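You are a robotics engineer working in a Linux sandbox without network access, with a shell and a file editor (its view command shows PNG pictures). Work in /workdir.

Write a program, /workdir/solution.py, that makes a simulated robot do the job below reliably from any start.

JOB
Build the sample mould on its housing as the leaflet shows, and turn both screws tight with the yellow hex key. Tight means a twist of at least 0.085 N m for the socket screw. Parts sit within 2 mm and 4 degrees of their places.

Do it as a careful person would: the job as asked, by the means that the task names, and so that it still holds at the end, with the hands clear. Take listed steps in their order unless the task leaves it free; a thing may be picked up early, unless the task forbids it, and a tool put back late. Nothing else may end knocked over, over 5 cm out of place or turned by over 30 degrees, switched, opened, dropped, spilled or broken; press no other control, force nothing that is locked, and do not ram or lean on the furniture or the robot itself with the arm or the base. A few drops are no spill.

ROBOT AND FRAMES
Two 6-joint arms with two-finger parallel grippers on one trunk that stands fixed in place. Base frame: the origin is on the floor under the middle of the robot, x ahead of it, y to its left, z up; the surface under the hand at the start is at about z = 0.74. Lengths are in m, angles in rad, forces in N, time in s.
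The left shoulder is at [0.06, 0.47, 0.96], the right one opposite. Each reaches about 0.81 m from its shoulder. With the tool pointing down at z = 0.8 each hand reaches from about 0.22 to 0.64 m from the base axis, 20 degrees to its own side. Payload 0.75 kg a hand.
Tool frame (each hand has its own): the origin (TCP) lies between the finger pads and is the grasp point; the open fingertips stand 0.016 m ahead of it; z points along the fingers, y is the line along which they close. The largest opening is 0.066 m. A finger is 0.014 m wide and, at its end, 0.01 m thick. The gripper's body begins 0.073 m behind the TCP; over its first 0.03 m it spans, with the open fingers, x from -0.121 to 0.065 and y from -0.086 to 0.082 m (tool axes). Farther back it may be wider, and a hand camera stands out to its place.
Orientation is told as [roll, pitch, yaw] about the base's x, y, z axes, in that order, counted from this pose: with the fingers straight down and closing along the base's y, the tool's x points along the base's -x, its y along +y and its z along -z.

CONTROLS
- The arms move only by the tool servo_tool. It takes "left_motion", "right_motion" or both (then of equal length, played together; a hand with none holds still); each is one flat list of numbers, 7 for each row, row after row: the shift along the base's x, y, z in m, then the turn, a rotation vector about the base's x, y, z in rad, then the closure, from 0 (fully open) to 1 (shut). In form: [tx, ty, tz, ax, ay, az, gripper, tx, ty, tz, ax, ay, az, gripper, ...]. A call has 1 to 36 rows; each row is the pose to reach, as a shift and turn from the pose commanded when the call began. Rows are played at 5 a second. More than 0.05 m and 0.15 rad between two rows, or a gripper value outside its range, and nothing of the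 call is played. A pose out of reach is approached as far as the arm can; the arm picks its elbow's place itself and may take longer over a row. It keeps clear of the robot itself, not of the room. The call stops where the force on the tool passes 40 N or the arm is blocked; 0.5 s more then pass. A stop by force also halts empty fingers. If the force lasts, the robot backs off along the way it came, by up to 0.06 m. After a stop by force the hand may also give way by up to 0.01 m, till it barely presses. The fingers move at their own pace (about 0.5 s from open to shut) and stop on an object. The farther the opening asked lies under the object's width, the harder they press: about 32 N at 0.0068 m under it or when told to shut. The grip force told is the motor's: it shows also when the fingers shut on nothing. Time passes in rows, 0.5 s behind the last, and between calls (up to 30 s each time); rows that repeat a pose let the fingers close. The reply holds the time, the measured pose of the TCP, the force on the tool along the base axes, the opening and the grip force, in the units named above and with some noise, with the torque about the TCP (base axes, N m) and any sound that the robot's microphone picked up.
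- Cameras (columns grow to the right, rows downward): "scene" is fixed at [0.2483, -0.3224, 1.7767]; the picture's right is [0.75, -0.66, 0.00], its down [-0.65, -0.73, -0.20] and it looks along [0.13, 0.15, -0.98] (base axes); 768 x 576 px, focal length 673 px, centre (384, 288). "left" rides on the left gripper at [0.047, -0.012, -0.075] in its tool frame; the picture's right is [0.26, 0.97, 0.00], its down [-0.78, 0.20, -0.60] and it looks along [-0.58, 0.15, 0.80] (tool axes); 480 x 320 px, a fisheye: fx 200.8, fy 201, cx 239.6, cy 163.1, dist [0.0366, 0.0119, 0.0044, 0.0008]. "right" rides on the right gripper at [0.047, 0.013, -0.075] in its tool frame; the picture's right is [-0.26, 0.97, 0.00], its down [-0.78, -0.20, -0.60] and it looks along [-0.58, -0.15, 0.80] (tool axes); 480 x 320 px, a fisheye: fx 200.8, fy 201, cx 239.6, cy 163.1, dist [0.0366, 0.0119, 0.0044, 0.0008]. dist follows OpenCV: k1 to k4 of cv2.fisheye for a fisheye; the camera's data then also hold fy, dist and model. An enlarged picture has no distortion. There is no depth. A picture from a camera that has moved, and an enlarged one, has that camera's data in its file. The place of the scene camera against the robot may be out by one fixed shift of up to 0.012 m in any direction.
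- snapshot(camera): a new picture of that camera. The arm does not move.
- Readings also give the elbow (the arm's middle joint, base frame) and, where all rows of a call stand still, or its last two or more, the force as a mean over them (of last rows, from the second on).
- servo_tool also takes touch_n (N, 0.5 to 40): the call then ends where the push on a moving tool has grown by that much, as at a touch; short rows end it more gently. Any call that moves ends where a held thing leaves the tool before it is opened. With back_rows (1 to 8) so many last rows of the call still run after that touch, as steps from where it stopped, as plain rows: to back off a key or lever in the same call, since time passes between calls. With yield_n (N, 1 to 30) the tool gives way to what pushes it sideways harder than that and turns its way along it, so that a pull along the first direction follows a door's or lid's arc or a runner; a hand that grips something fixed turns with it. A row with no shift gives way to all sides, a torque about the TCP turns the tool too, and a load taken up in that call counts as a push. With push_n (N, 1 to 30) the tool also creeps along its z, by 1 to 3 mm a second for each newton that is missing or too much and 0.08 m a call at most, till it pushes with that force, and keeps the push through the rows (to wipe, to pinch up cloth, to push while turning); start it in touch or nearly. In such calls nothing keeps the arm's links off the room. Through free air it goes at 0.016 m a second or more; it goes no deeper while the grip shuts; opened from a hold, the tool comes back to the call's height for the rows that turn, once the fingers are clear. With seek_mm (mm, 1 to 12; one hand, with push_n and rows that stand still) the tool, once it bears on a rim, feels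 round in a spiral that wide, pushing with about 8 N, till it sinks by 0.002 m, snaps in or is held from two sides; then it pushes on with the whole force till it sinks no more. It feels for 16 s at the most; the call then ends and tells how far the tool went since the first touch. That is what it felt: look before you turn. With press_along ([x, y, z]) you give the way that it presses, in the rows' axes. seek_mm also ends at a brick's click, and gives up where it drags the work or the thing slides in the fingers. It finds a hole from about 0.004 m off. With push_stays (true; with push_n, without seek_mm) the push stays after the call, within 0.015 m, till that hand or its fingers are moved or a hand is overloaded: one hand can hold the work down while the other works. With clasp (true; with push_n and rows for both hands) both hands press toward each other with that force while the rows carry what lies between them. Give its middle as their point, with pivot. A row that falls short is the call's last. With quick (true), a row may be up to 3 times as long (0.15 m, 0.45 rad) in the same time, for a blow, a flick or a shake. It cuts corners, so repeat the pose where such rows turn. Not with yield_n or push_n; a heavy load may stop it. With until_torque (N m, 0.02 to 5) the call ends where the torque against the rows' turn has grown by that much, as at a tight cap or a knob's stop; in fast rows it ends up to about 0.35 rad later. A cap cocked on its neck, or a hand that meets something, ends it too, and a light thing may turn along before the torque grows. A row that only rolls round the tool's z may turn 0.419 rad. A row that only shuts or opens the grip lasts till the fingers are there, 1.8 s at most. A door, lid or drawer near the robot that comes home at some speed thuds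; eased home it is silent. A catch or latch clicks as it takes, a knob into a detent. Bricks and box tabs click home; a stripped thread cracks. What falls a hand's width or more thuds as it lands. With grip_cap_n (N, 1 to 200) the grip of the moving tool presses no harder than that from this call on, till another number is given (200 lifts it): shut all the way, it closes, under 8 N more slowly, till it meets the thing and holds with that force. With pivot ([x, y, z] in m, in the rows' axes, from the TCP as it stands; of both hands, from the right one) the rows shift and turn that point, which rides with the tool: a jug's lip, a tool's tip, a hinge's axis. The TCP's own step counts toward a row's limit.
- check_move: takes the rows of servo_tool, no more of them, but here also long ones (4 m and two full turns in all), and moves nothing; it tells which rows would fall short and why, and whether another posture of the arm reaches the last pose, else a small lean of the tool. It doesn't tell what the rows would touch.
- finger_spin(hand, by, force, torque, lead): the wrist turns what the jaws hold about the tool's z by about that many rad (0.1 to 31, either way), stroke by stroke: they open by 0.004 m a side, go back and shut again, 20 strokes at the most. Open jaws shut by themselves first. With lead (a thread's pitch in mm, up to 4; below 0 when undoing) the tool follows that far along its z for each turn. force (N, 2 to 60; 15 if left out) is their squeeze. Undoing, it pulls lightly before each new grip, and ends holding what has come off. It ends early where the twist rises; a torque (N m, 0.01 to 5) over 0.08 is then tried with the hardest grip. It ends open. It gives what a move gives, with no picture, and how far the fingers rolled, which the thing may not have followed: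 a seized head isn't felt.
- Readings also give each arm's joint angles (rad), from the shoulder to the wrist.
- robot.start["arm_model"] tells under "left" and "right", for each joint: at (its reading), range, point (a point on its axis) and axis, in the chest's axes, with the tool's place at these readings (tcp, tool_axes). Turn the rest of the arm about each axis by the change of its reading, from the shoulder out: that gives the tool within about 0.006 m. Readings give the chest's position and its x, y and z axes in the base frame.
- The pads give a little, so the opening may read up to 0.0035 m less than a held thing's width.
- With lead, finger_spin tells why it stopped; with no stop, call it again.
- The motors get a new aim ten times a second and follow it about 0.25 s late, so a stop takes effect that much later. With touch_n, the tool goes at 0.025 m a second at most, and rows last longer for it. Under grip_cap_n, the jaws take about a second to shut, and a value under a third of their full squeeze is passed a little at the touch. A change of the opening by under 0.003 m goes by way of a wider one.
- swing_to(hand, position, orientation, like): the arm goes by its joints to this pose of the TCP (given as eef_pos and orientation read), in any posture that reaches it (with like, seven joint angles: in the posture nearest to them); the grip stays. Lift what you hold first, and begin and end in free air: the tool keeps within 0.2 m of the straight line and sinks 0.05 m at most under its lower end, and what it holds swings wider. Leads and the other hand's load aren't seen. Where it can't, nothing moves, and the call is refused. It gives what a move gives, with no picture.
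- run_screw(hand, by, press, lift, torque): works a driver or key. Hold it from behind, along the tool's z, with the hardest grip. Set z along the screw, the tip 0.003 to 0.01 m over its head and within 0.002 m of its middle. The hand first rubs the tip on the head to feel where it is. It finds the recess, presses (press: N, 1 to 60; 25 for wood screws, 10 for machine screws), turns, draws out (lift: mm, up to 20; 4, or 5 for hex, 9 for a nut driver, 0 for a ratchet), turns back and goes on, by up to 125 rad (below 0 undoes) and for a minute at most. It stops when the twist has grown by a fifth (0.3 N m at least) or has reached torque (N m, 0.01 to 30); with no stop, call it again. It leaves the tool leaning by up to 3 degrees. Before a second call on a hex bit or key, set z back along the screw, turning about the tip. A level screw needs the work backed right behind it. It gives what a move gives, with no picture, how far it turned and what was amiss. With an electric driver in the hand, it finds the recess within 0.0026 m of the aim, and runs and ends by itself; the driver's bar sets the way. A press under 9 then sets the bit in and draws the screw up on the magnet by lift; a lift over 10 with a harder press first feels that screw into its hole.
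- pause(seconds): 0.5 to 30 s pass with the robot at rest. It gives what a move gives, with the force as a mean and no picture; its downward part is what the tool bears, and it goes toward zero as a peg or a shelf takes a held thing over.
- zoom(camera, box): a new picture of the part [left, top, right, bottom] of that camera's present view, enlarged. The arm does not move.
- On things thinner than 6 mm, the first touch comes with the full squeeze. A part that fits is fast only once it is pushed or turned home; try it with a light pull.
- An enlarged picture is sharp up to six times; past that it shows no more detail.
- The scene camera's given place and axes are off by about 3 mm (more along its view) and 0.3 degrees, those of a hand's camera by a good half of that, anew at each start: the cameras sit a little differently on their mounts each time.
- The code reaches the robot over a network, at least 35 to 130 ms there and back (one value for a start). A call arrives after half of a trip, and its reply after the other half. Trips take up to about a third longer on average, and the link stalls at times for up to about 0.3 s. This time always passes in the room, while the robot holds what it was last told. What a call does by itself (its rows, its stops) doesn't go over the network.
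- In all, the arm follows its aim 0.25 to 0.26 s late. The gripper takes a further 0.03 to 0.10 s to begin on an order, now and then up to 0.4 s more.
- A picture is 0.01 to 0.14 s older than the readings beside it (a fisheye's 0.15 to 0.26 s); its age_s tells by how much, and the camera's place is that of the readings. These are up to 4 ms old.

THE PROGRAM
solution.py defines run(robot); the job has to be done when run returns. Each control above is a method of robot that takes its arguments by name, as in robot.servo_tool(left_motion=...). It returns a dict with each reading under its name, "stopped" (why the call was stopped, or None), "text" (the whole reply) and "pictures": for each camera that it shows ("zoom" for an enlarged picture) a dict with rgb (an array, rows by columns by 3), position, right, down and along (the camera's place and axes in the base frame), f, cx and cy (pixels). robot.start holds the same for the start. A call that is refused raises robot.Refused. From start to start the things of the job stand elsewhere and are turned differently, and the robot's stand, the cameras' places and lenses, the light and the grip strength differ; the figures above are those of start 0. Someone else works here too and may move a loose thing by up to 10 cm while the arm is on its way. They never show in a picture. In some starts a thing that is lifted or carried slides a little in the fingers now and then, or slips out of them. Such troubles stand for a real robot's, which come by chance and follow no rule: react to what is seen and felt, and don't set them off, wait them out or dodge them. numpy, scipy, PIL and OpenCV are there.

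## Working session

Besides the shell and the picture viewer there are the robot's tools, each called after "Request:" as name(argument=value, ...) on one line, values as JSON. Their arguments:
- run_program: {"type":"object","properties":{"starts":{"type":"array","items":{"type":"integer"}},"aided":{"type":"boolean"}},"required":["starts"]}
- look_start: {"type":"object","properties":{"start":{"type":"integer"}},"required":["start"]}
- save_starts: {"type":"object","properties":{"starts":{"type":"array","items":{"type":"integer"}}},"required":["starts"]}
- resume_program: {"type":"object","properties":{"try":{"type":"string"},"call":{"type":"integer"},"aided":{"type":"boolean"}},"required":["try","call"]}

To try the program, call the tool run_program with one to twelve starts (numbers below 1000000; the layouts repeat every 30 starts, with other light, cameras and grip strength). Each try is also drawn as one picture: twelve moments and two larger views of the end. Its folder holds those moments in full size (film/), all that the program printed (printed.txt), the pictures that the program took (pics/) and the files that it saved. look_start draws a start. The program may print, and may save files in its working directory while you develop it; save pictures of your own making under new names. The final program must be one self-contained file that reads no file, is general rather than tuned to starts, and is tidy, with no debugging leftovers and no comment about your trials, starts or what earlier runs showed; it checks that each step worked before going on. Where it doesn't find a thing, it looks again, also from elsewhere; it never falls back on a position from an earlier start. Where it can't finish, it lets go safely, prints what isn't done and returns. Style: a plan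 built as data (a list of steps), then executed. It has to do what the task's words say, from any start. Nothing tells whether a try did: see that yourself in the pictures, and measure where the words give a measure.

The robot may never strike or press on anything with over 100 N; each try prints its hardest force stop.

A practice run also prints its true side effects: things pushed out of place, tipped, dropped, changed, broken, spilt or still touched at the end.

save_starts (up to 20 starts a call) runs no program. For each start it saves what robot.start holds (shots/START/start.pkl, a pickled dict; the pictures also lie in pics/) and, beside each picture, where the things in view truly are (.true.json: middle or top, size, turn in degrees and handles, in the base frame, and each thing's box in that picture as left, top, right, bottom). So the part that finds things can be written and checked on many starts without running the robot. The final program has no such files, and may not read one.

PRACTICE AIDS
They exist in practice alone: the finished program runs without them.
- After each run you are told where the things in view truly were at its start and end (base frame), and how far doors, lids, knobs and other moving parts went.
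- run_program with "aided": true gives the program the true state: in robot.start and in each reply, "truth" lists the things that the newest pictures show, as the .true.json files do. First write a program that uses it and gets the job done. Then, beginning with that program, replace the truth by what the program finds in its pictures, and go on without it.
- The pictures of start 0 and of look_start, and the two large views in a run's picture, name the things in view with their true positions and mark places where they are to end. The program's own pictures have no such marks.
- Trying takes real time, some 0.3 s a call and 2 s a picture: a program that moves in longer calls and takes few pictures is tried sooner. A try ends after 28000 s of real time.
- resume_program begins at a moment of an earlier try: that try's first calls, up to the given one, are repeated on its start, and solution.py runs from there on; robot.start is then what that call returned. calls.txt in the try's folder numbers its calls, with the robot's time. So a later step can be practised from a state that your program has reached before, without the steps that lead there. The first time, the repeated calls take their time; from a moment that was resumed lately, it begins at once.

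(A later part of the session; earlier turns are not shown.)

```bash
cd /workdir; cat src/h_grips.py
```

```text
# ---------------------------------------------------------------- choosing grips

# Two faces to press on: their heading, distance, half length and heights, and how low the fingertips may end.
Pinch = namedtuple('Pinch', 'turn width half heights lows')
Grip = namedtuple('Grip', 'T width cost')
Hop = namedtuple('Hop', 'arm width take give choice cost')
Stop = namedtuple('Stop', 'station T tool opening')

PINCHES = {
    'ejector plate': [Pinch(0, 50, 50, (0, 10), (2,))],
    'retainer plate': [Pinch(0, 50, 50, (0, 10), (2,))],
    'core plate': [Pinch(0, 50, 70, (0, 20), (4, 10))],
    'cavity plate': [Pinch(0, 50, 70, (0, 20), (4, 10))],
    'insert': [Pinch(0, 32, 23, (0, 16), (3, 9.5)), Pinch(90, 46, 16, (0, 16), (3,))],
    'bush': [Pinch(0, 26, 27, (11.5, 19.2), (13,)), Pinch(90, 54, 13, (11.5, 19.2), (9, 13))],
    'pin': [Pinch(0, 6, 0, (5, 71), (14, 24, 34, 46))],
    'spring': [Pinch(0, 19.6, 0, (0, 29), (4, 11, 17))],
    'screw': [Pinch(0, 10, 0, (14, 20), (10, 12.5))],
    'key': [Pinch(0, 16, 35, (84, 104), ())],
}
PAD_POINTS = np.array([(x, 0, z) for x in range(-5, 8) for z in range(-5, 16)]) * MM
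FINGERTIP = np.array([2, 0, 15]) * MM
HOP_COST = 5.0
HEAVY = ('core plate', 'cavity plate')
HEAVY_REACH = 0.635


@lru_cache(None)
def grips_of(kind):
    """The tool's poses against a part that hold it well, each with a cost."""
    if kind == 'key':
        return [Grip(tool_pose(UP * 0.096, 0, tilt * DEG) @ pose(-UP * 0.003), 0.016, 0) for tilt in range(0, 70, 5)]
    grips, part = {}, Obstacles([(SHAPES[kind], np.eye(4))], -1)
    for pinch, tilt in product(PINCHES[kind], np.arange(-60, 91, 10) * DEG):
        offsets = (0, -4.5, 4.5) if kind == 'screw' else [x for x in (0, -12, 12, -24, 24) if abs(x) <= pinch.half / 2]
        for low, offset, depth in product(pinch.lows, offsets, (4,) if pinch.half else (11, 5, 1, -2)):
            tip = np.array([offset + depth * np.sin(tilt), 0, low + 7 * abs(np.sin(tilt)) + 1]) * MM
            T = tool_pose(tip, 0, tilt) @ pose(-FINGERTIP)
            x, _, z = carry(T, PAD_POINTS).T / MM
            touch = (np.abs(x) <= max(pinch.half, 1)) & (z >= pinch.heights[0]) & (z <= pinch.heights[1])
            T = flat((0, 0, 0), pinch.turn * DEG) @ T
            hand = hand_shape(round(pinch.width) + 6, 1)
            if touch.sum() > 3 and part.room([(hand, T)], 0.003) > 0.0022:
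                lever = np.hypot(x[touch].std(), z[touch].std())
                cost = (2.5 / lever) ** 2 + (x[touch].mean() / 12) ** 2 + (low / 40) ** 2 * (kind == 'pin')
                cost += (kind == 'screw') * abs(offset) * 0.6
                grips[tuple(np.round(T / (2 * MM)).ravel())] = Grip(T, pinch.width * MM, cost)
    return list(grips.values())


@lru_cache(None)
def snatches_of(kind):
    """More grips, for a part that has tumbled: from either side, and also across two of its edges."""
    grips, pinch = list(grips_of(kind)), PINCHES[kind][0]
    middle, thickness = np.mean(pinch.heights), np.ptp(pinch.heights)
    part = Obstacles([(SHAPES[kind], np.eye(4))], -1)
    for roll, tilt, offset, depth in product(np.array([-30, -15, 15, 30]) * DEG, (-40, -20, 0, 20, 40), (-0.5, 0, 0.5), (3, 7)):
        width = pinch.width * np.cos(roll) + thickness * abs(np.sin(roll))
        low = middle - abs(pinch.width * abs(np.sin(roll)) - thickness * np.cos(roll)) / 2 - depth
        T = tool_pose(np.array([offset * pinch.half, 0, low + 3 * abs(np.sin(tilt * DEG))]) * MM, 0, tilt * DEG)
        T = turned(T @ pose(-FINGERTIP), (roll, 0, 0), UP * middle * MM)
        if part.room([(hand_shape(round(width) + 6, 1), T)], 0.003) > 0.002:
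            grips.append(Grip(T, width * MM, 2 + 8 * abs(roll) + 6 / depth + (offset * pinch.half / 15) ** 2))
    return grips + [grip._replace(T=flip_of(kind) @ grip.T) for grip in grips]


@lru_cache(None)
def rakes_of(kind, quarter, skew):
    """The tool's poses with both fingertips behind one side of a plate, square to it but for the skew."""
    rakes, part = [], Obstacles([(SHAPES[kind], np.eye(4))], -1)
    opening, angle = 44 if quarter % 2 else 20, quarter * np.pi / 2 + skew * DEG
    hand = hand_shape(opening, 1)
    for yaw, tilt in product((0, np.pi), np.arange(-40, 51, 10) * DEG):
        T = tool_pose((0, 0, 0), yaw + angle, tilt)
        T[2, 3] = SHAPES[kind].corners[:, 2].max() - 7 * MM - carry(T, hand.solids[1].corners)[:, 2].min()
        while part.room([(hand, T)], 0.003) < 0.003:
            T = shifted(T, heading(angle) * MM)
        rakes.append(Grip(T, opening * MM, 2 * tilt ** 2))
    return rakes


def twins_of(kind, T):
    """The poses in which a part looks as it does in this one. A round one that lies gets a level y axis."""
    count = 2 if PINCHES[kind][0].half else 24
    first = np.arctan2(T[2, 1], T[2, 0]) if count > 2 and abs(T[2, 2]) < 0.95 else 0
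    spins = [flat((0, 0, 0), first + 2 * np.pi * k / count) for k in range(count)]
    if kind == 'spring':
        spins += [turned(S, S[:3, 1] * np.pi, SHAPES[kind].middle) for S in spins]
    return T @ np.array(spins)


def strain(arm, tools):
    """How awkward these poses of the tool are for the arm; infinite where it can't take them."""
    q = arm.chain.postures(nudged(np.eye(4), -np.r_[arm.errors[6:9], 0, 0, 0]) @ tools)
    reach = (arm.chain.upper + arm.chain.fore) * np.cos((q[..., 2] - arm.chain.crook) / 2)
    room = arm.chain.room(q - arm.errors[:6])
    cost = (np.maximum(reach - 0.52, 0) / 0.035) ** 2 + (np.maximum(0.7 - q[..., 4], 0) / 0.2) ** 2
    cost += (np.maximum(0.4 - room, 0) / 0.2) ** 2 + 6 * (room < 0.1) + (1 + tools[..., 2, 2]) * 1.5
    for T in arm.mishaps:
        alike = (tools[..., :3, :3] * T[:3, :3]).sum((-1, -2)) > 2.85
        cost += 2.0 * (alike & (np.linalg.norm(tools[..., :2, 3] - T[:2, 3], axis=-1) < 0.04))
    return np.where((reach < 0.598) & (room > 0.03) & (q[..., 4] > 0.2), cost, np.inf)


class Station:
    """A pose in which a part is taken or put, and what each grip of each arm costs there.

    The costs are hopeful at first; check() adds what the things round about have to say.
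    The hand may slide along the table before it lifts. A hand that only pushes has its grips told one by one.
    """

    def __init__(self, arms, kind, T, obstacles, lift, spares=(14, 7), extra=0.0, weight=1, lifted=True,
                 slide=0 * UP, grips=None, pushing=False):
        self.arms, self.grips, self.T, self.shape = arms, grips or grips_of(kind), T, SHAPES[kind]
        self.obstacles, self.lift, self.spares, self.slide = obstacles, lift, spares, slide
        self.poses = T[None] if pushing else twins_of(kind, T)
        self.tools = self.poses[:, None] @ np.array([grip.T for grip in self.grips])
        solids = hand_shape(min(66, round(PINCHES[kind][0].width) + spares[-1]), 1).solids
        fingers, body = (self.tools[..., 2, :3] @ np.vstack([solid.corners for solid in part]).T
                         + self.tools[..., 2, 3:] - TABLE for part in (solids[:4], solids[4:]))
        above = (fingers.min(-1) > 0.8 * MM) & (body.min(-1) > 8 * MM)
        self.cost = np.full((2,) + above.shape, np.inf)
        for cost, arm in zip(self.cost, arms):
            low = self.tools[above]
            out = np.linalg.norm((low[:, :3, 3] + slide - arm.chain.shoulder)[:, :2], axis=1)
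            heavy = np.where(lifted & (kind in HEAVY) & (out > HEAVY_REACH), np.inf, 0)
            cost[above] = extra + heavy + weight * np.maximum(strain(arm, low), strain(arm, pose(UP * lift) @ low))
        self.least = self.cost.min(1).ravel()
        self.stops = {}

    def room(self, arm, tool, opening, slide):
        hand, room = hand_shape(round(opening / MM), arm.sign), 0.006
        for begin, way in ((0 * UP, slide), (slide, UP * self.lift)):
            for share in np.linspace(0, 1, int(norm(way) / 0.016) + 2) if way.any() else ():
                room = self.obstacles.room([(hand, shifted(tool, begin + share * way))], room)
                if room < 1.2 * MM:
                    return room
        return room

    def check(self, choice):
        """The best way to take this arm and grip here, or None if the check has changed its cost."""
        side, g = divmod(choice, len(self.grips))
        index = side, self.cost[side, :, g].argmin(), g
        if index in self.stops:
            return self.stops[index]
        arm, tool, width = self.arms[side], self.tools[index[1:]], self.grips[g].width
        q, options = arm.joints_for(tool), [(np.inf, 0)]
        shut, hand = self.room(arm, tool, width - MM, self.slide), hand_shape(round(width / MM) + 8, arm.sign)
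        rises = Obstacles([(self.shape, self.T)], 0).room([(hand, shifted(tool, UP * self.lift * k)) for k in (0.4, 1)], MM) > 0
        if shut > 1.2 * MM and rises and q is not None and self.obstacles.room(arm.bodies(q)[1:3], 0.01) >= 0.01:
            for k, spare in enumerate(self.spares):
                opening = min(WIDEST, width + spare * MM)
                room = min(shut, self.room(arm, tool, opening, 0 * UP))
                options.append((1.5 * k + ((0.006 - room) / 0.003) ** 2 if room > 1.2 * MM else np.inf, opening))
        cost, opening = min(options)
        self.cost[index] += cost
        self.least = self.cost.min(1).ravel()
        self.stops[index] = Stop(self, self.poses[index[1]], tool, opening)
        return None

    def stop_for(self, choice):
        """The checked way to take this arm and grip here, or None if there is none."""
        stop = None
        while stop is None and np.isfinite(self.least[choice]):
            stop = self.check(choice)
        return stop

    def best(self):
        """The lowest cost of a grip here, and its hop."""
        while True:
            costs = self.least + np.tile([grip.cost for grip in self.grips], 2)
            choice = costs.argmin()
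            if costs[choice] == np.inf:
                return np.inf, None
            stop = self.check(choice)
            if stop:
                return costs[choice], self.hop(choice, stop, stop, costs[choice])

    def hop(self, choice, take, give, cost):
        side, g = divmod(choice, len(self.grips))
        return Hop(self.arms[side], self.grips[g].width, take, give, choice, cost)


def cheapest_chain(source, relays, goals, limit=60.0):
    """The cheapest hops from the source to a goal, by way of two relays at most; None if there are none."""
    stations = relays + goals
    gripping = np.tile([grip.cost for grip in source.grips], 2) + HOP_COST
    for _ in range(4000):
        least = np.array([station.least for station in stations])
        holding, layers, best = source.least + gripping, [], (limit, None, None)
        for hop in range(3 if relays else 1):
            choices = (holding + least).argmin(1)
            arrived = (holding + least).min(1)
            goal = len(relays) + arrived[len(relays):].argmin()
            best = min(best, (arrived[goal], hop, goal), key=lambda option: option[0])
            leaving = (arrived[:, None] + least + gripping)[:max(len(relays), 1)]
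            layers.append((choices, leaving.argmin(0)))
            holding = leaving.min(0)
        cost, last, end = best
        if last is None:
            return None
        chain = []
        for hop in range(last, -1, -1):
            choice = layers[hop][0][end]
            begin = layers[hop - 1][1][choice] if hop else None
            take, give = (stations[begin] if hop else source).check(choice), stations[end].check(choice)
            chain.insert(0, source.hop(choice, take, give, cost))
            end = begin
        if all(hop.take and hop.give for hop in chain):
            return chain
    return None
```

```bash
cd /workdir; cat src/j_handle.py
```

```text
# ---------------------------------------------------------------- taking and putting

IN_HAND = (1.0, 0.15, 1.0), (0.4, 2, 0.4)
SLIDE = (0.7, 0.03, 0.7), (0.1, 1.5, 0.1)
SLIP = (5, 0.1, 5), (0.3, 10, 0.3)
SNATCHED = (2, 1.5, 2), (6, 4, 3)
SPOTS = box_corners(np.arange(0.27, 0.55, 0.045), np.arange(-0.45, 0.36, 0.05), (TABLE,))
Verdict = namedtuple('Verdict', 'score quality T')


def resting(T):
    """The spread of a thing that was put down in this pose."""
    return spread_of((1.5, 1.5, 0.05), (0.1, 0.1, 2), T[:3, :3].T)


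def lift_at(kind, T):
    return min(np.ptp(carry(T, SHAPES[kind].corners)[:, 2]), 0.04) + 0.016


class Changed(Trouble):
    """A close look shows that a part lies otherwise than its grip was planned for."""


class Handler(Surveyor):
    """Takes parts and puts them down."""

    def slides_freely(self, thing, end):
        obstacles = self.obstacles([thing], 0)
        way = [(thing.shape, between(thing.world, end, share)) for share in np.linspace(0.125, 1, 8)]
        return self.on_table(carry(end, thing.shape.corners)) and (
            obstacles.room(way, 0.01) >= 0.7 * obstacles.room([(thing.shape, thing.world)], 0.01) - 0.5 * MM)

    def sources(self, thing):
        """The ways to take a part: as it lies or, if it is too heavy to lift out there, drawn nearer first."""
        where = self.arms, thing.kind, thing.world, self.obstacles([thing], 0), lift_at(thing.kind, thing.world)
        yield Station(*where)
        out = min(((thing.middle - arm.chain.shoulder) * [1, 1, 0] for arm in self.arms), key=norm)
        if thing.kind in HEAVY and not thing.leans and norm(out) > HEAVY_REACH - 0.02:
            for length, turn in product(np.arange(0.02, 0.13, 0.02), (0, 25, -25, 50, -50)):
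                slide = -length * rot(UP * turn * DEG) @ unit(out)
                if norm(out + slide) < HEAVY_REACH - 0.02 and self.slides_freely(thing, shifted(thing.world, slide)):
                    yield Station(*where, slide=slide)
                    return

    def places(self, thing, spots, attitude, yaws, grips, extra=0.0):
        """The stations at those of these spots on the table where a part has room in this attitude."""
        obstacles, stations = self.obstacles([thing], 0), []
        for spot, yaw in product(spots, yaws):
            T = flat(spot, yaw * DEG) @ attitude
            room, corners = obstacles.room([(thing.shape, T)], 0.04), carry(T, thing.shape.corners)
            if room > 0.015 and self.on_table(corners) and corners[:, 0].min() > 0.23:
                stations.append(Station(self.arms, thing.kind, T, obstacles, lift_at(thing.kind, T), grips=grips,
                                        extra=extra + ((0.04 - room) / 0.02) ** 2))
        return stations

    def relays(self, thing, found, grips=None):
        """Free places on the table for a part, upright or lying as it was found."""
        lying = min(attitudes_of(thing.kind), key=lambda attitude: abs(tilt_of(attitude) - tilt_of(found)))
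        upright = self.places(thing, SPOTS, np.eye(4), range(0, 180 if PINCHES[thing.kind][0].half else 1, 30), grips)
        return upright + (self.places(thing, SPOTS, lying, range(0, 360, 30), grips) if tilt_of(lying) > 0.2 else [])

    def chain_to(self, thing, goals):
        relays = None
        for source in self.sources(thing):
            if np.isfinite(source.least).any():
                chain = cheapest_chain(source, [], goals, 17.0)
                if not chain:
                    relays = relays or self.relays(thing, thing.world)
                    chain = cheapest_chain(source, relays, goals)
                if chain:
                    return chain
        return None

    def loose(self):
        return [thing for thing in self.things if thing.parent is None and not thing.fixed]

    def neighbours(self, thing, within):
        """The loose parts near this one, the nearest first."""
        body = Obstacles([(thing.shape, thing.world)], 0)
        rooms = {t: body.room([(t.shape, t.world)], within) for t in self.loose() if t is not thing}
        return sorted((t for t in rooms if rooms[t] < within), key=rooms.get)

    def burdens(self, thing):
        """The parts that lie or lean on this one."""
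        return [t for t in self.neighbours(thing, 3 * MM) if t.kind != 'pin' and (
            t.corners[:, 2].min() > thing.corners[:, 2].min() + 4 * MM or t.leans and 'plate' in t.kind and not thing.leans)]

    def best_shove(self, thing):
        """The push that most cheaply brings a plate to where it can be gripped, and the plate's pose after it."""
        obstacles, lift, best = self.obstacles([thing], 0), lift_at(thing.kind, thing.world), (np.inf, None, None)
        grips, flip = (None, np.eye(4)) if thing.T[2, 2] > 0 else (snatches_of(thing.kind), flip_of(thing.kind))
        for quarter, skew, length in product(range(4), (0, 20, -20), (0.03, 0.055, 0.08, 0.11, 0.14)):
            way = -heading(yaw_of(thing.world) + quarter * np.pi / 2 + skew * DEG)
            end = shifted(turned(thing.world, UP * skew * DEG, thing.middle), length * way)
            if self.slides_freely(thing, end):
                slide = (length + 0.003 + abs(skew) * 0.0005) * way
                rakes = [rake._replace(T=flip @ rake.T) for rake in rakes_of(thing.kind, quarter, skew)]
                cost, hop = Station(self.arms, thing.kind, thing.world, obstacles, lift, (0,), lifted=False,
                                    slide=slide, grips=rakes, pushing=True).best()
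                if hop:
                    cost += 30 * length + abs(skew) / 4 + Station(self.arms, thing.kind, end, obstacles, lift, grips=grips).best()[0]
                    best = min(best, (cost, hop, end), key=lambda option: option[0])
        return best[1:]

    def hop_to_right(self, thing):
        """A hop that brings a tumbled part nearer to lying upright: onto an edge from which it sinks flat, or on end."""
        kind, obstacles = thing.kind, self.obstacles([thing], 0)
        where = self.arms, kind, thing.world, obstacles, lift_at(kind, thing.world)
        source = Station(*where, grips=snatches_of(kind))
        choices = [choice for choice in range(len(source.least)) if source.stop_for(choice)]
        if not choices:
            return None
        grips = [source.grips[g] for g in sorted({choice % len(source.grips) for choice in choices})]
        reach = np.min([np.linalg.norm(SPOTS - self.arms[side].chain.shoulder, axis=1)
                        for side in {choice // len(source.grips) for choice in choices}], 0)
        others = self.obstacles(table=0)
        rooms = [others.room([(thing.shape, flat(spot, yaw)) for yaw in (0, np.pi / 2)], 0.1) for spot in SPOTS]
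        spots = SPOTS[np.argsort(0.5 * np.maximum(reach - 0.5, 0) - rooms)[:10]]
        turns = [((roll * DEG, 0, 0), abs(wrap(roll, 180)) / 7 + 16 * (roll > 90)) for roll in (0, 20, 40, 180, 200, 220)
                 if roll < 90 or thing.leans] + [((0, np.pi / 2, 0), 8)] * int(thing.T[2, 2] < -0.3)
        goals = [place for turn, extra in turns
                 for place in self.places(thing, spots, grounded(kind, turn), range(0, 360, 30), grips, extra)]
        return goals and cheapest_chain(Station(*where, grips=grips), [], goals, 80.0)

    def hop_aside(self, thing, other):
        """A hop that takes a part well away from another."""
        places = [place for place in self.relays(thing, thing.world) if norm(place.T[:3, 3] - other.middle) > 0.15]
        return places and next(filter(None, (cheapest_chain(source, [], places) for source in self.sources(thing))), None)

    def make_way(self, thing):
        """Right a part that has tumbled, shove a plate that can't be gripped, or move what lies on it or hems it in."""
        for other in self.burdens(thing) or [thing] + self.neighbours(thing, 0.09):
            chain = other is not thing and not self.burdens(other) and self.hop_aside(other, thing)
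            if not chain and other.kind in BLOCKS and (other.leans or other.T[2, 2] < 0):
                chain = self.hop_to_right(other)
            if chain:
                self.pick(other, chain[0])
                return self.put(other, chain[0])
            hop, end = self.best_shove(thing) if other is thing and 'plate' in thing.kind and not thing.leans else (None, None)
            if hop:
                return self.shove(thing, hop, end)
        raise Trouble(f'no grip leads the {thing.kind} to its place')

    def inspect(self, arm, thing, afresh=False):
        """Measure a part from the hand, with what lies round it."""
        around = thing.middle + box_corners((-1, 1), (-1, 1), (0,)) * 0.035
        view = self.hand_view(arm, np.vstack([thing.corners, around]))
        if thing is arm.held:
            self.check_hold(thing, [view])
        elif afresh and thing.kind in BLOCKS and thing.parent is None:
            self.reconsider(thing, view)
        if not self.study([view], self.sights(), [thing]):
            if thing is not arm.held:
                self.forget(thing)
            raise Trouble(f'the {thing.kind} is not where it was')

    def reconsider(self, thing, view):
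        """A part may lean, lie flat after all, or be the other way up. Go by that if the view agrees better."""
        known = thing.T

        def judge(guess, freedom):
            thing.T = guess
            fit = self.belief.fit([view], [thing], self.things)
            fit.prior[:6, :6] += freedom * askew(thing, view.node.world[:3, 3], 4, 5, 6)
            T = fit.run(1500).things[0].T
            fit.undo()
            thing.T = known
            return Verdict(fit.support.get(thing, 0) - 0.45 * fit.seen.get(thing, 0) + 3 * T[2, 2], fit.quality(), T)

        near = judge(known, 0)
        wide = max((judge(T, 1) for T in [known] + [levelled(thing.kind, known)] * thing.leans), key=lambda v: v.score)
        flipped = judge(wide.T @ flip_of(thing.kind), 1)
        log('reconsider', thing.kind, [(round(v.score), round(v.quality, 2), round(tilt_of(v.T) / DEG)) for v in (near, wide, flipped)])
        if flipped.score > max(near.score, wide.score) + 2 and flipped.quality > 0.45:
            self.lay(thing, flipped.T)
        elif wide.quality > max(near.quality + 0.07, 0.45):
            self.lay(thing, wide.T)

    def check_hold(self, thing, views):
        """A held thing may have slid in the fingers: search widely, and go by that if the views agree better."""
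        self.belief.loosen(thing, self.in_grip(thing, *SLIDE))
        near = self.belief.fit(views, [thing], self.things).run()
        near.undo()
        wide = self.belief.fit(views, [thing], self.things)
        wide.prior[:6, :6] += self.in_grip(thing, *SLIP)
        slid = wide.run(1500).things[0].T
        wide.undo()
        if wide.quality() > near.quality() + 0.05:
            log('SLID', thing.kind, mmdeg(gap(thing.T, slid)), near.quality(), wide.quality())
            thing.T = slid
            self.belief.enter(thing, self.in_grip(thing, *IN_HAND))

    def has_slid(self, arm, hop, shift, turn):
        """Has the held thing moved in the fingers by more than this, against the grip as it was planned?"""
        step = gap(np.eye(4), arm.held.T @ inv(hop.take.station.T) @ hop.take.tool)
        return norm(step[:3]) > shift or norm(step[3:]) > turn

    def attach(self, arm, thing, grip):
        """The pads have centred the part and turned it square to themselves."""
        planned = inv(grip)
        step = gap(planned, inv(arm.T) @ thing.world)
        middle = carry(inv(arm.T), thing.middle) * [1, 0, 1] + carry(planned, thing.shape.middle) * [0, 1, 0]
        T = nudged(planned, step * [0, 0, 0, 0, 1, 0])
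        thing.T, thing.parent = shifted(T, middle - carry(T, thing.shape.middle)), arm
        across_edges = abs(grip[2, 1]) > 0.1
        arm.held, arm.gripped = thing, arm.width - 4 * MM * across_edges
        self.belief.enter(thing, self.in_grip(thing, *(SNATCHED if across_edges else IN_HAND)))

    def in_grip(self, thing, shift, turn):
        """The spread of a held part that may shift along the tool's axes and turn about the pads."""
        back = inv(thing.T)
        lever = np.eye(6)
        lever[:3, 3:] = np.cross(carry(back, FINGERTIP / 2), np.eye(3)).T
        return lever @ spread_of(shift, turn, back[:3, :3]) @ lever.T

    def detach(self, arm, parent, T, spread):
        thing, arm.held = arm.held, None
        thing.T, thing.parent = T, parent
        self.belief.enter(thing, spread)

    def reach_for(self, thing, hop):
        """Bring the fingers to their place at a part; return that place in the part's axes."""
        arm, station = hop.arm, hop.take.station
        grip = inv(station.T) @ hop.take.tool
        self.open_hand(arm, hop.take.opening)
        self.travel(arm, shifted(thing.world @ grip, UP * station.lift))
        self.belief.loosen(thing, resting(thing.T))
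        self.inspect(arm, thing, afresh=True)
        change = gap(station.T, thing.world)
        if thing.kind in BLOCKS and thing.parent is None and (abs(change[2]) > 3 * MM or norm(change[3:5]) > 4 * DEG):
            raise Changed(f'the {thing.kind} lies otherwise than it seemed')
        arm.glide(shifted(thing.world @ grip, UP * min(station.lift - 0.01, 0.03)), 0.02)
        arm.glide(shifted(thing.world @ grip, UP * 0.006), 0.012)
        self.inspect(arm, thing)
        arm.glide(shifted(thing.world @ grip, UP * MM))
        arm.settle(thing.world @ grip, FINGERTIP, 1.0, 0.8)
        return grip

    def shove(self, thing, hop, end):
        arm, station = hop.arm, hop.take.station
        self.reach_for(thing, hop)
        arm.glide(shifted(arm.T, station.slide), 0.01, free=False)
        thing.T = end
        self.belief.enter(thing, spread_of((6, 6, 0.05), (0.1, 0.1, 6)))
        arm.glide(shifted(arm.T, UP * station.lift), 0.015)
        self.inspect(arm, thing)

    def take_hold(self, thing, hop):
        arm, station = hop.arm, hop.take.station
        grip = self.reach_for(thing, hop)
        arm.grip(max(hop.width - 0.009, 0))
        if not -4.2 * MM < arm.width - hop.width < 2 * MM:
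            arm.grip(hop.take.opening)
            arm.glide(shifted(arm.T, UP * station.lift))
            raise Trouble(f'the {arm.side} hand missed the {thing.kind}')
        self.attach(arm, thing, grip)

    def pick(self, thing, hop):
        arm, station = hop.arm, hop.take.station
        self.take_hold(thing, hop)
        wedged = thing.kind in BLOCKS and not lies_flat(thing.kind, station.T)
        arm.hop = hop
        if station.slide.any():
            arm.glide(shifted(arm.T, station.slide + UP * MM), 0.01, free=False)
        arm.glide(shifted(arm.T, UP * min(station.lift, 0.04)), 0.015)
        if wedged:
            self.withdraw(arm)
        self.inspect(arm, thing)

    def release(self, arm, hop, parent, T, spread):
        self.detach(arm, parent, T, spread)
        arm.grip(hop.give.opening, 0.004)
        arm.glide(shifted(arm.T, UP * hop.give.station.lift), 0.02)

    def put(self, thing, hop, look=True):
        """Set the held part down. If it has turned far in the fingers, it is left to right itself."""
        arm = hop.arm
        goal = hop.give.T @ inv(hop.take.T) @ hop.take.station.T

        def aim(height):
            turn = gap(goal @ inv(thing.T), hop.give.tool)[3:]
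            T = turned(goal, unit(turn) * max(norm(turn) - 6 * DEG, 0), carry(goal, thing.shape.middle))
            lowest = [carry(place, thing.shape.corners)[:, 2].min() for place in (goal, T)]
            return shifted(T, UP * (height + lowest[0] - lowest[1])) @ inv(thing.T)

        self.travel(arm, aim(0.025))
        for height in (0.006, -0.0007):
            if look:
                self.inspect(arm, thing)
            arm.glide(aim(height), 0.01, free=height > 0)
        T = shifted(goal, (thing.middle - carry(goal, thing.shape.middle)) * [1, 1, 0])
        self.release(arm, hop, None, T, resting(T))
        self.inspect(arm, thing, afresh=thing.leans)

    def withdraw(self, arm):
        """Go straight up till the hand and its load are clear of everything."""
        obstacles = self.obstacles()
        for _ in range(12):
            if obstacles.room(arm.bodies(), 0.008) >= 0.008:
                return
            arm.step_to(self.raised(arm, arm.q, 0.011), free=False)

    def put_back(self, arm, look):
        """Set the held part where it was or, if that wasn't the bare table, on a free place."""
        hop, take = arm.hop, arm.hop.take
        give = take._replace(T=shifted(take.T, take.station.slide), tool=shifted(take.tool, take.station.slide))
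        if carry(take.T, arm.held.shape.corners)[:, 2].min() > TABLE + 2.5 * MM:
            places = sorted(self.relays(arm.held, take.station.T, take.station.grips), key=lambda place: place.least[hop.choice])
            give = next(filter(None, (place.stop_for(hop.choice) for place in places)), give)
        self.withdraw(arm)
        self.put(arm.held, hop._replace(give=give), look)

    def let_go(self, arm):
        thing = arm.held
        self.detach(arm, None, thing.world, resting(thing.world))
        self.forget(thing)
        arm.grip(min(arm.width + 0.007, WIDEST), 0.004)

    def free_hand(self, arm):
        """Set down what the hand holds, as gently as may be, and take the hand out of the way."""
        for look in (True, False):
            if arm.held and not arm.emptied:
                with suppress(Trouble):
                    self.put_back(arm, look)
        if arm.held:
            self.let_go(arm)
        self.withdraw(arm)
        self.park(arm)
```

```bash
cd /workdir; cat src/k_build.py src/w_plan.py
```

```text
# ---------------------------------------------------------------- building

# A part's place in the housing's axes, and the heights of its foot at which it meets something on its way; in mm.
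Seat = namedtuple('Seat', 'kind x z gates within')
SEATED = spread_of((0.4, 0.4, 0.15), (0.3, 0.3, 0.6))
DROPPED_IN = spread_of((0.6, 0.6, 1.2), (1.2, 1.2, 0.8))


def place_of(seat, above=0):
    return pose(np.array([seat.x, 0, seat.z + above]) * MM)


class Builder(Handler):
    """Sets parts into the mould."""

    def __init__(self, robot):
        super().__init__(robot)
        self.seat, self.filled = None, []

    def seat_stations(self, seat, thing):
        """Where a part may be let go: in its place or, well down on the guide posts, a little above it."""
        obstacles = self.obstacles([thing], 0)
        return [Station(self.arms, seat.kind, self.housing.world @ place_of(seat, drop), obstacles,
                        (seat.gates[0] - seat.z - drop + 14) * MM, (7, 4), 0.35 * drop, weight=2, lifted=False)
                for drop in (0, 8, 16, 26) if drop == 0 or seat.z + drop < seat.gates[-1] - 20]

    def bring_nearer(self, seat):
        """One move that brings a part nearer to this seat. If it ends with the part in hand, return the last hop."""
        things = [thing for thing in self.loose() if thing.kind == seat.kind]
        if not things:
            raise Trouble(f'no {seat.kind} is to be seen')
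        chains = [(thing, self.chain_to(thing, self.seat_stations(seat, thing))) for thing in things if not self.burdens(thing)]
        chains = [(thing, chain) for thing, chain in chains if chain]
        if not chains:
            return self.make_way(things[0])
        thing, chain = min(chains, key=lambda option: option[1][0].cost)
        self.pick(thing, chain[0])
        return chain[0] if len(chain) == 1 else self.put(thing, chain[0])

    def fetch(self, seat):
        """Take up a part for this seat, by way of the table if need be; return its last hop."""
        for _ in range(10):
            with suppress(Changed):
                hop = self.bring_nearer(seat)
                if hop:
                    return hop
        raise Trouble(f'the {seat.kind} does not come within reach')

    def base_of(self, seat):
        return self.all_of('key stand')[0] if seat.kind == 'key' else self.housing

    def post_helper(self, arm, marks, poses):
        """Let the other hand look on, out of the way of these poses."""
        postures = [arm.q] + [q for q in map(arm.joints_for, poses) if q is not None]
        T = self.vantage(arm.other, marks, [body for q in postures for body in arm.bodies(q, loaded=False)])
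        if T is not None and T is not arm.other.T:
            rows = self.free_route(arm.other, arm.other.joints_for(T))
            if rows is not None:
                self.go(arm.other, rows)

    def watch(self, arm, things, points, sure):
        """Measure things with every camera that sees these points."""
        arm.other.rest()
        views = [self.hand_view(arm, points)]
        if in_sight(self.scene.world[:3, 3], points, [], self.screens()).mean() > 0.3:
            views.append(self.scene_view(points))
        if np.abs(arm.other.fisheye(points).mean(0) / arm.other.lens[2] - 0.5).max() < 0.35:
            views.append(self.hand_view(arm.other, points))
        if arm.held:
            self.check_hold(arm.held, views)
        fit = self.study(views, things, sure)
        if not fit:
            raise Trouble(f'the {sure[0].kind} is not seen where it should be')
        return fit

    def watch_seat(self, arm, thing, seat):
        base = self.base_of(seat)
        around = box_corners((seat.x - 35, seat.x + 35), (-27, 27), (seat.gates[0] - 15, seat.gates[0] + 5))
        points = np.vstack([thing.corners, carry(base.world, around * MM)])
        fit = self.watch(arm, [t for t in self.things if t is thing or base in t.lineage()], points, [thing])
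        for earlier in self.filled if seat.kind == 'pin' or seat.kind == 'retainer plate' and arm.held else ():
            pin = self.occupant(earlier)
            if earlier.kind == 'pin' and pin and pin is not thing and fit.seen.get(pin, 0) > 40 and fit.quality([pin]) < 0.25:
                self.forget(pin)
                self.seat = earlier
                raise Trouble('a pin no longer stands in its place')

    def occupant(self, seat):
        return next((t for t in self.all_of(seat.kind) if t.parent is self.housing and abs(t.T[0, 3] / MM - seat.x) < 8), None)

    def mount(self, seat):
        """Fill this seat, and first any earlier one that has lost its part."""
        for each in [earlier for earlier in self.filled if not self.occupant(earlier)] + [seat]:
            self.seat = each
            self.find(each.kind)
            self.fill(each)
        self.filled.append(seat)

    def fill(self, seat):
        thing = self.occupant(seat)
        if thing:
            hop = self.revisit(thing, seat)
        else:
            hop = self.fetch(seat)
            thing = hop.arm.held
            twin = inv(hop.give.station.T) @ hop.give.T @ inv(hop.take.T) @ hop.take.station.T
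            insertion = Insertion(self, hop, seat, place_of(seat) @ twin)
            insertion.approach()
            insertion.run()
        for _ in range(3):
            if self.seated(hop.arm, thing, seat):
                return
            hop = hop._replace(take=hop.give)
            self.take_hold(thing, hop)
            insertion = Insertion(self, hop, seat, place_of(seat))
            hop.arm.glide(insertion.aim(insertion.height + 2), free=False)
            insertion.run()
        raise Trouble(f'the {seat.kind} does not come to rest in its place')

    def revisit(self, thing, seat):
        """Bring the hands back to a seat, one of them ready to take the part in it."""
        hop = min((station.best() for station in self.seat_stations(seat, thing)), key=lambda option: option[0])[1]
        if hop is None:
            raise Trouble(f'no hand reaches the place of the {seat.kind}')
        self.open_hand(hop.arm, hop.take.opening)
        self.travel(hop.arm, shifted(hop.take.tool, UP * hop.take.station.lift))
        self.post_helper(hop.arm, thing.corners, [hop.take.tool])
        return hop

    def seated(self, arm, thing, seat):
        """Look whether a part that was let go lies in its place."""
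        try:
            self.watch_seat(arm, thing, seat)
        except Trouble:
            if self.seat is seat:
                self.forget(thing)
            raise
        step = gap(place_of(seat), thing.T)
        log('seated', seat.kind, mmdeg(step))
        if step[2] > 1.6 * MM or norm(step[3:5]) > (8 if seat.kind == 'screw' else 3) * DEG:
            return False
        thing.T = shifted(place_of(seat), step[:3] * [1, 1, 0])
        self.belief.enter(thing, SEATED)
        return True

    def look_into_seat(self):
        """A part that was lost over the mould may have fallen into its place."""
        seat = self.seat
        lost = [at for kind, at in self.letdowns[-1:] if seat and kind == seat.kind and kind in self.missing()]
        if lost and not self.occupant(seat) and norm((lost[0] - self.housing.middle)[:2]) < 0.08:
            thing = self.add(seat.kind, place_of(seat), DROPPED_IN)
            thing.parent = self.housing
            try:
                self.watch_seat(self.revisit(thing, seat).arm, thing, seat)
            except Trouble:
                self.things.remove(thing)


class Insertion:
    """Lowers a held thing to its goal, which is told in the axes of the housing or of the key's stand.

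    From the height of free fall down it is guided on all sides, and may be let go if the hand gets no lower.
    """

    def __init__(self, cell, hop, seat, goal):
        self.cell, self.hop, self.arm, self.thing, self.seat, self.goal = cell, hop, hop.arm, hop.arm.held, seat, goal
        self.foot = carry(inv(goal), np.array([seat.x, 0, seat.z]) * MM)
        self.base, self.aside = cell.base_of(seat), np.zeros(2)
        drop = (inv(self.base.world) @ hop.give.station.T)[2, 3] / MM - seat.z
        self.floor = seat.z + (drop + 2 if drop > 4 else 0)
        self.free_fall = min(self.floor + 12, seat.gates[-1] - 4)

    def aim(self, height):
        T = shifted(self.goal, np.r_[self.aside, height - self.seat.z] * MM)
        return self.base.world @ T @ inv(self.thing.T)

    @property
    def height(self):
        return carry(inv(self.base.world) @ self.thing.world, self.foot)[2] / MM

    def measure(self):
        cell, arm = self.cell, self.arm
        cell.watch_seat(arm, self.thing, self.seat)
        room = cell.obstacles().room([(arm.shape, self.aim(self.free_fall))], 0)
        log('  room', round(room / MM, 1))
        if self.seat.kind != 'key' and (room < -1.5 * MM or cell.has_slid(arm, self.hop, 0.012, 20 * DEG)):
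            raise Trouble(f'the {self.thing.kind} has slid in the fingers')

    def lower(self):
        """Go down, slowly and only when well aimed at each gate, till the part stops; is it home?"""
        arm, seat, point, stalls = self.arm, self.seat, carry(self.thing.T, self.foot), 0
        for count in range(50):
            height = self.height
            gates = [gate for gate in seat.gates if gate < height + 2]
            ahead = height - max(gates + [self.floor])
            astray = norm(arm.miss(self.aim(height), point)[:2]) / MM - seat.within - 0.02 * count
            log('  lower', round(height, 1), mmdeg(arm.miss(self.aim(height), point)), arm.wrench[:3], stalls)
            if height < self.floor - 0.3 or stalls > (3 if height < self.floor + 1.5 else 4):
                break
            step = min(2.5, ahead + 1 - 1.5 * astray) if gates and ahead > 0.5 and not stalls else 2.5 + 1.5 * stalls
            if ahead > 7 and not stalls:
                arm.step_to(arm.joints_for(self.aim(height - min(ahead - 4, 9))), free=False)
            else:
                dither = 0.8 * MM * heading(2.4 * count) * (stalls > 0 and height > self.floor + 2)
                arm.creep(shifted(self.aim(height - step), dither), point)
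            stalls = stalls + 1 if step > (2 if ahead > 1 else 1) and height - self.height < 0.3 else 0
        return self.height < self.floor + 2.8

    def approach(self):
        arm, seat = self.arm, self.seat
        self.cell.travel(arm, self.aim(seat.gates[0] + 14))
        corners = SHAPES[seat.kind].corners
        half = np.abs(corners[corners[:, 2] < 0.03, :2]).max(0) / MM + 2
        marks = box_corners(seat.x + half[0] * np.array([-1, 0, 1]), (-half[1], half[1]), (seat.gates[0] + 2,))
        self.cell.post_helper(arm, carry(self.base.world, marks * MM), [self.aim(self.floor)])
        self.measure()
        arm.glide(self.aim(seat.gates[0] + 3.5), 0.006)

    def feel_way_in(self):
        for attempt in range(12):
            self.measure()
            with suppress(Stopped):
                if self.lower():
                    return
            log(' STUCK', self.height)
            if attempt and self.height < self.free_fall:
                return
            self.aside = 0.45 * np.sqrt(attempt) * heading(2.4 * attempt)[:2]
            self.arm.glide(self.aim(self.height + 3.5), free=False)
        raise Trouble(f'the {self.thing.kind} does not go in')

    def run(self):
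        """Set the thing in and let go; after trouble, draw it back out."""
        try:
            self.feel_way_in()
        except Trouble:
            if not self.arm.emptied and self.height < self.seat.gates[0] + 5:
                self.arm.glide(self.aim(self.seat.gates[0] + 10), 0.008, free=False)
            raise
        if self.seat.kind == 'key':
            self.cell.release(self.arm, self.hop, self.base, self.goal, IN_STAND)
        else:
            self.cell.release(self.arm, self.hop, self.base, place_of(self.seat), DROPPED_IN)


# ---------------------------------------------------------------- the plan

Step = namedtuple('Step', 'title action arguments')
GOES = 8

PLAN = [
    Step('survey the table', Fitter.survey, ()),
    Step('get to know the left arm', Fitter.calibrate, ('left',)),
    Step('get to know the right arm', Fitter.calibrate, ('right',)),
    Step('find every part', Fitter.take_stock, ()),
    Step('mount the ejector plate', Fitter.mount, (Seat('ejector plate', 0, 16, (104,), 0.8),)),
    Step('stand the first ejector pin', Fitter.mount, (Seat('pin', -13, 20.5, (26,), 0.2),)),
    Step('stand the second ejector pin', Fitter.mount, (Seat('pin', 13, 20.5, (26,), 0.2),)),
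    Step('mount the retainer plate', Fitter.mount, (Seat('retainer plate', 0, 26, (104, 91), 0.8),)),
    Step('mount the first return spring', Fitter.mount, (Seat('spring', -38, 36, (104,), 0.8),)),
    Step('mount the second return spring', Fitter.mount, (Seat('spring', 38, 36, (104,), 0.8),)),
    Step('mount the core plate', Fitter.mount, (Seat('core plate', 0, 66, (104, 91), 0.8),)),
    Step('set the core insert in', Fitter.mount, (Seat('insert', 0, 78, (91, 86), 0.3),)),
    Step('mount the cavity plate', Fitter.mount, (Seat('cavity plate', 0, 86, (104, 94), 0.8),)),
    Step('set the sprue bush in', Fitter.mount, (Seat('bush', 0, 94.5, (106,), 0.2),)),
    Step('set the first screw in', Fitter.mount, (Seat('screw', -18, 106, (113.7,), 0.3),)),
    Step('set the second screw in', Fitter.mount, (Seat('screw', 18, 106, (113.7,), 0.3),)),
    Step('tighten the first screw', Fitter.tighten, (0,)),
    Step('tighten the second screw', Fitter.tighten, (1,)),
    Step('put the key back', Fitter.return_key, ()),
    Step('take the hands away', Fitter.clear_hands, ()),
]


def carry_out(fitter, step):
    """Try a step; after trouble, recover and try again. Did it work?"""
    for go in range(GOES):
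        try:
            if go:
                fitter.recover()
            step.action(fitter, *step.arguments)
            return True
        except (Trouble, fitter.robot.Refused) as trouble:
            print(f'Trouble at "{step.title}": {trouble}')
    return False


def run(robot):
    fitter = Fitter(robot)
    for number, step in enumerate(PLAN):
        if not carry_out(fitter, step):
            with suppress(Trouble, robot.Refused):
                fitter.clear_hands()
            print('Not done:', '; '.join(left.title for left in PLAN[number:]))
            return
    print('The mould is built and both screws are tight.')
```

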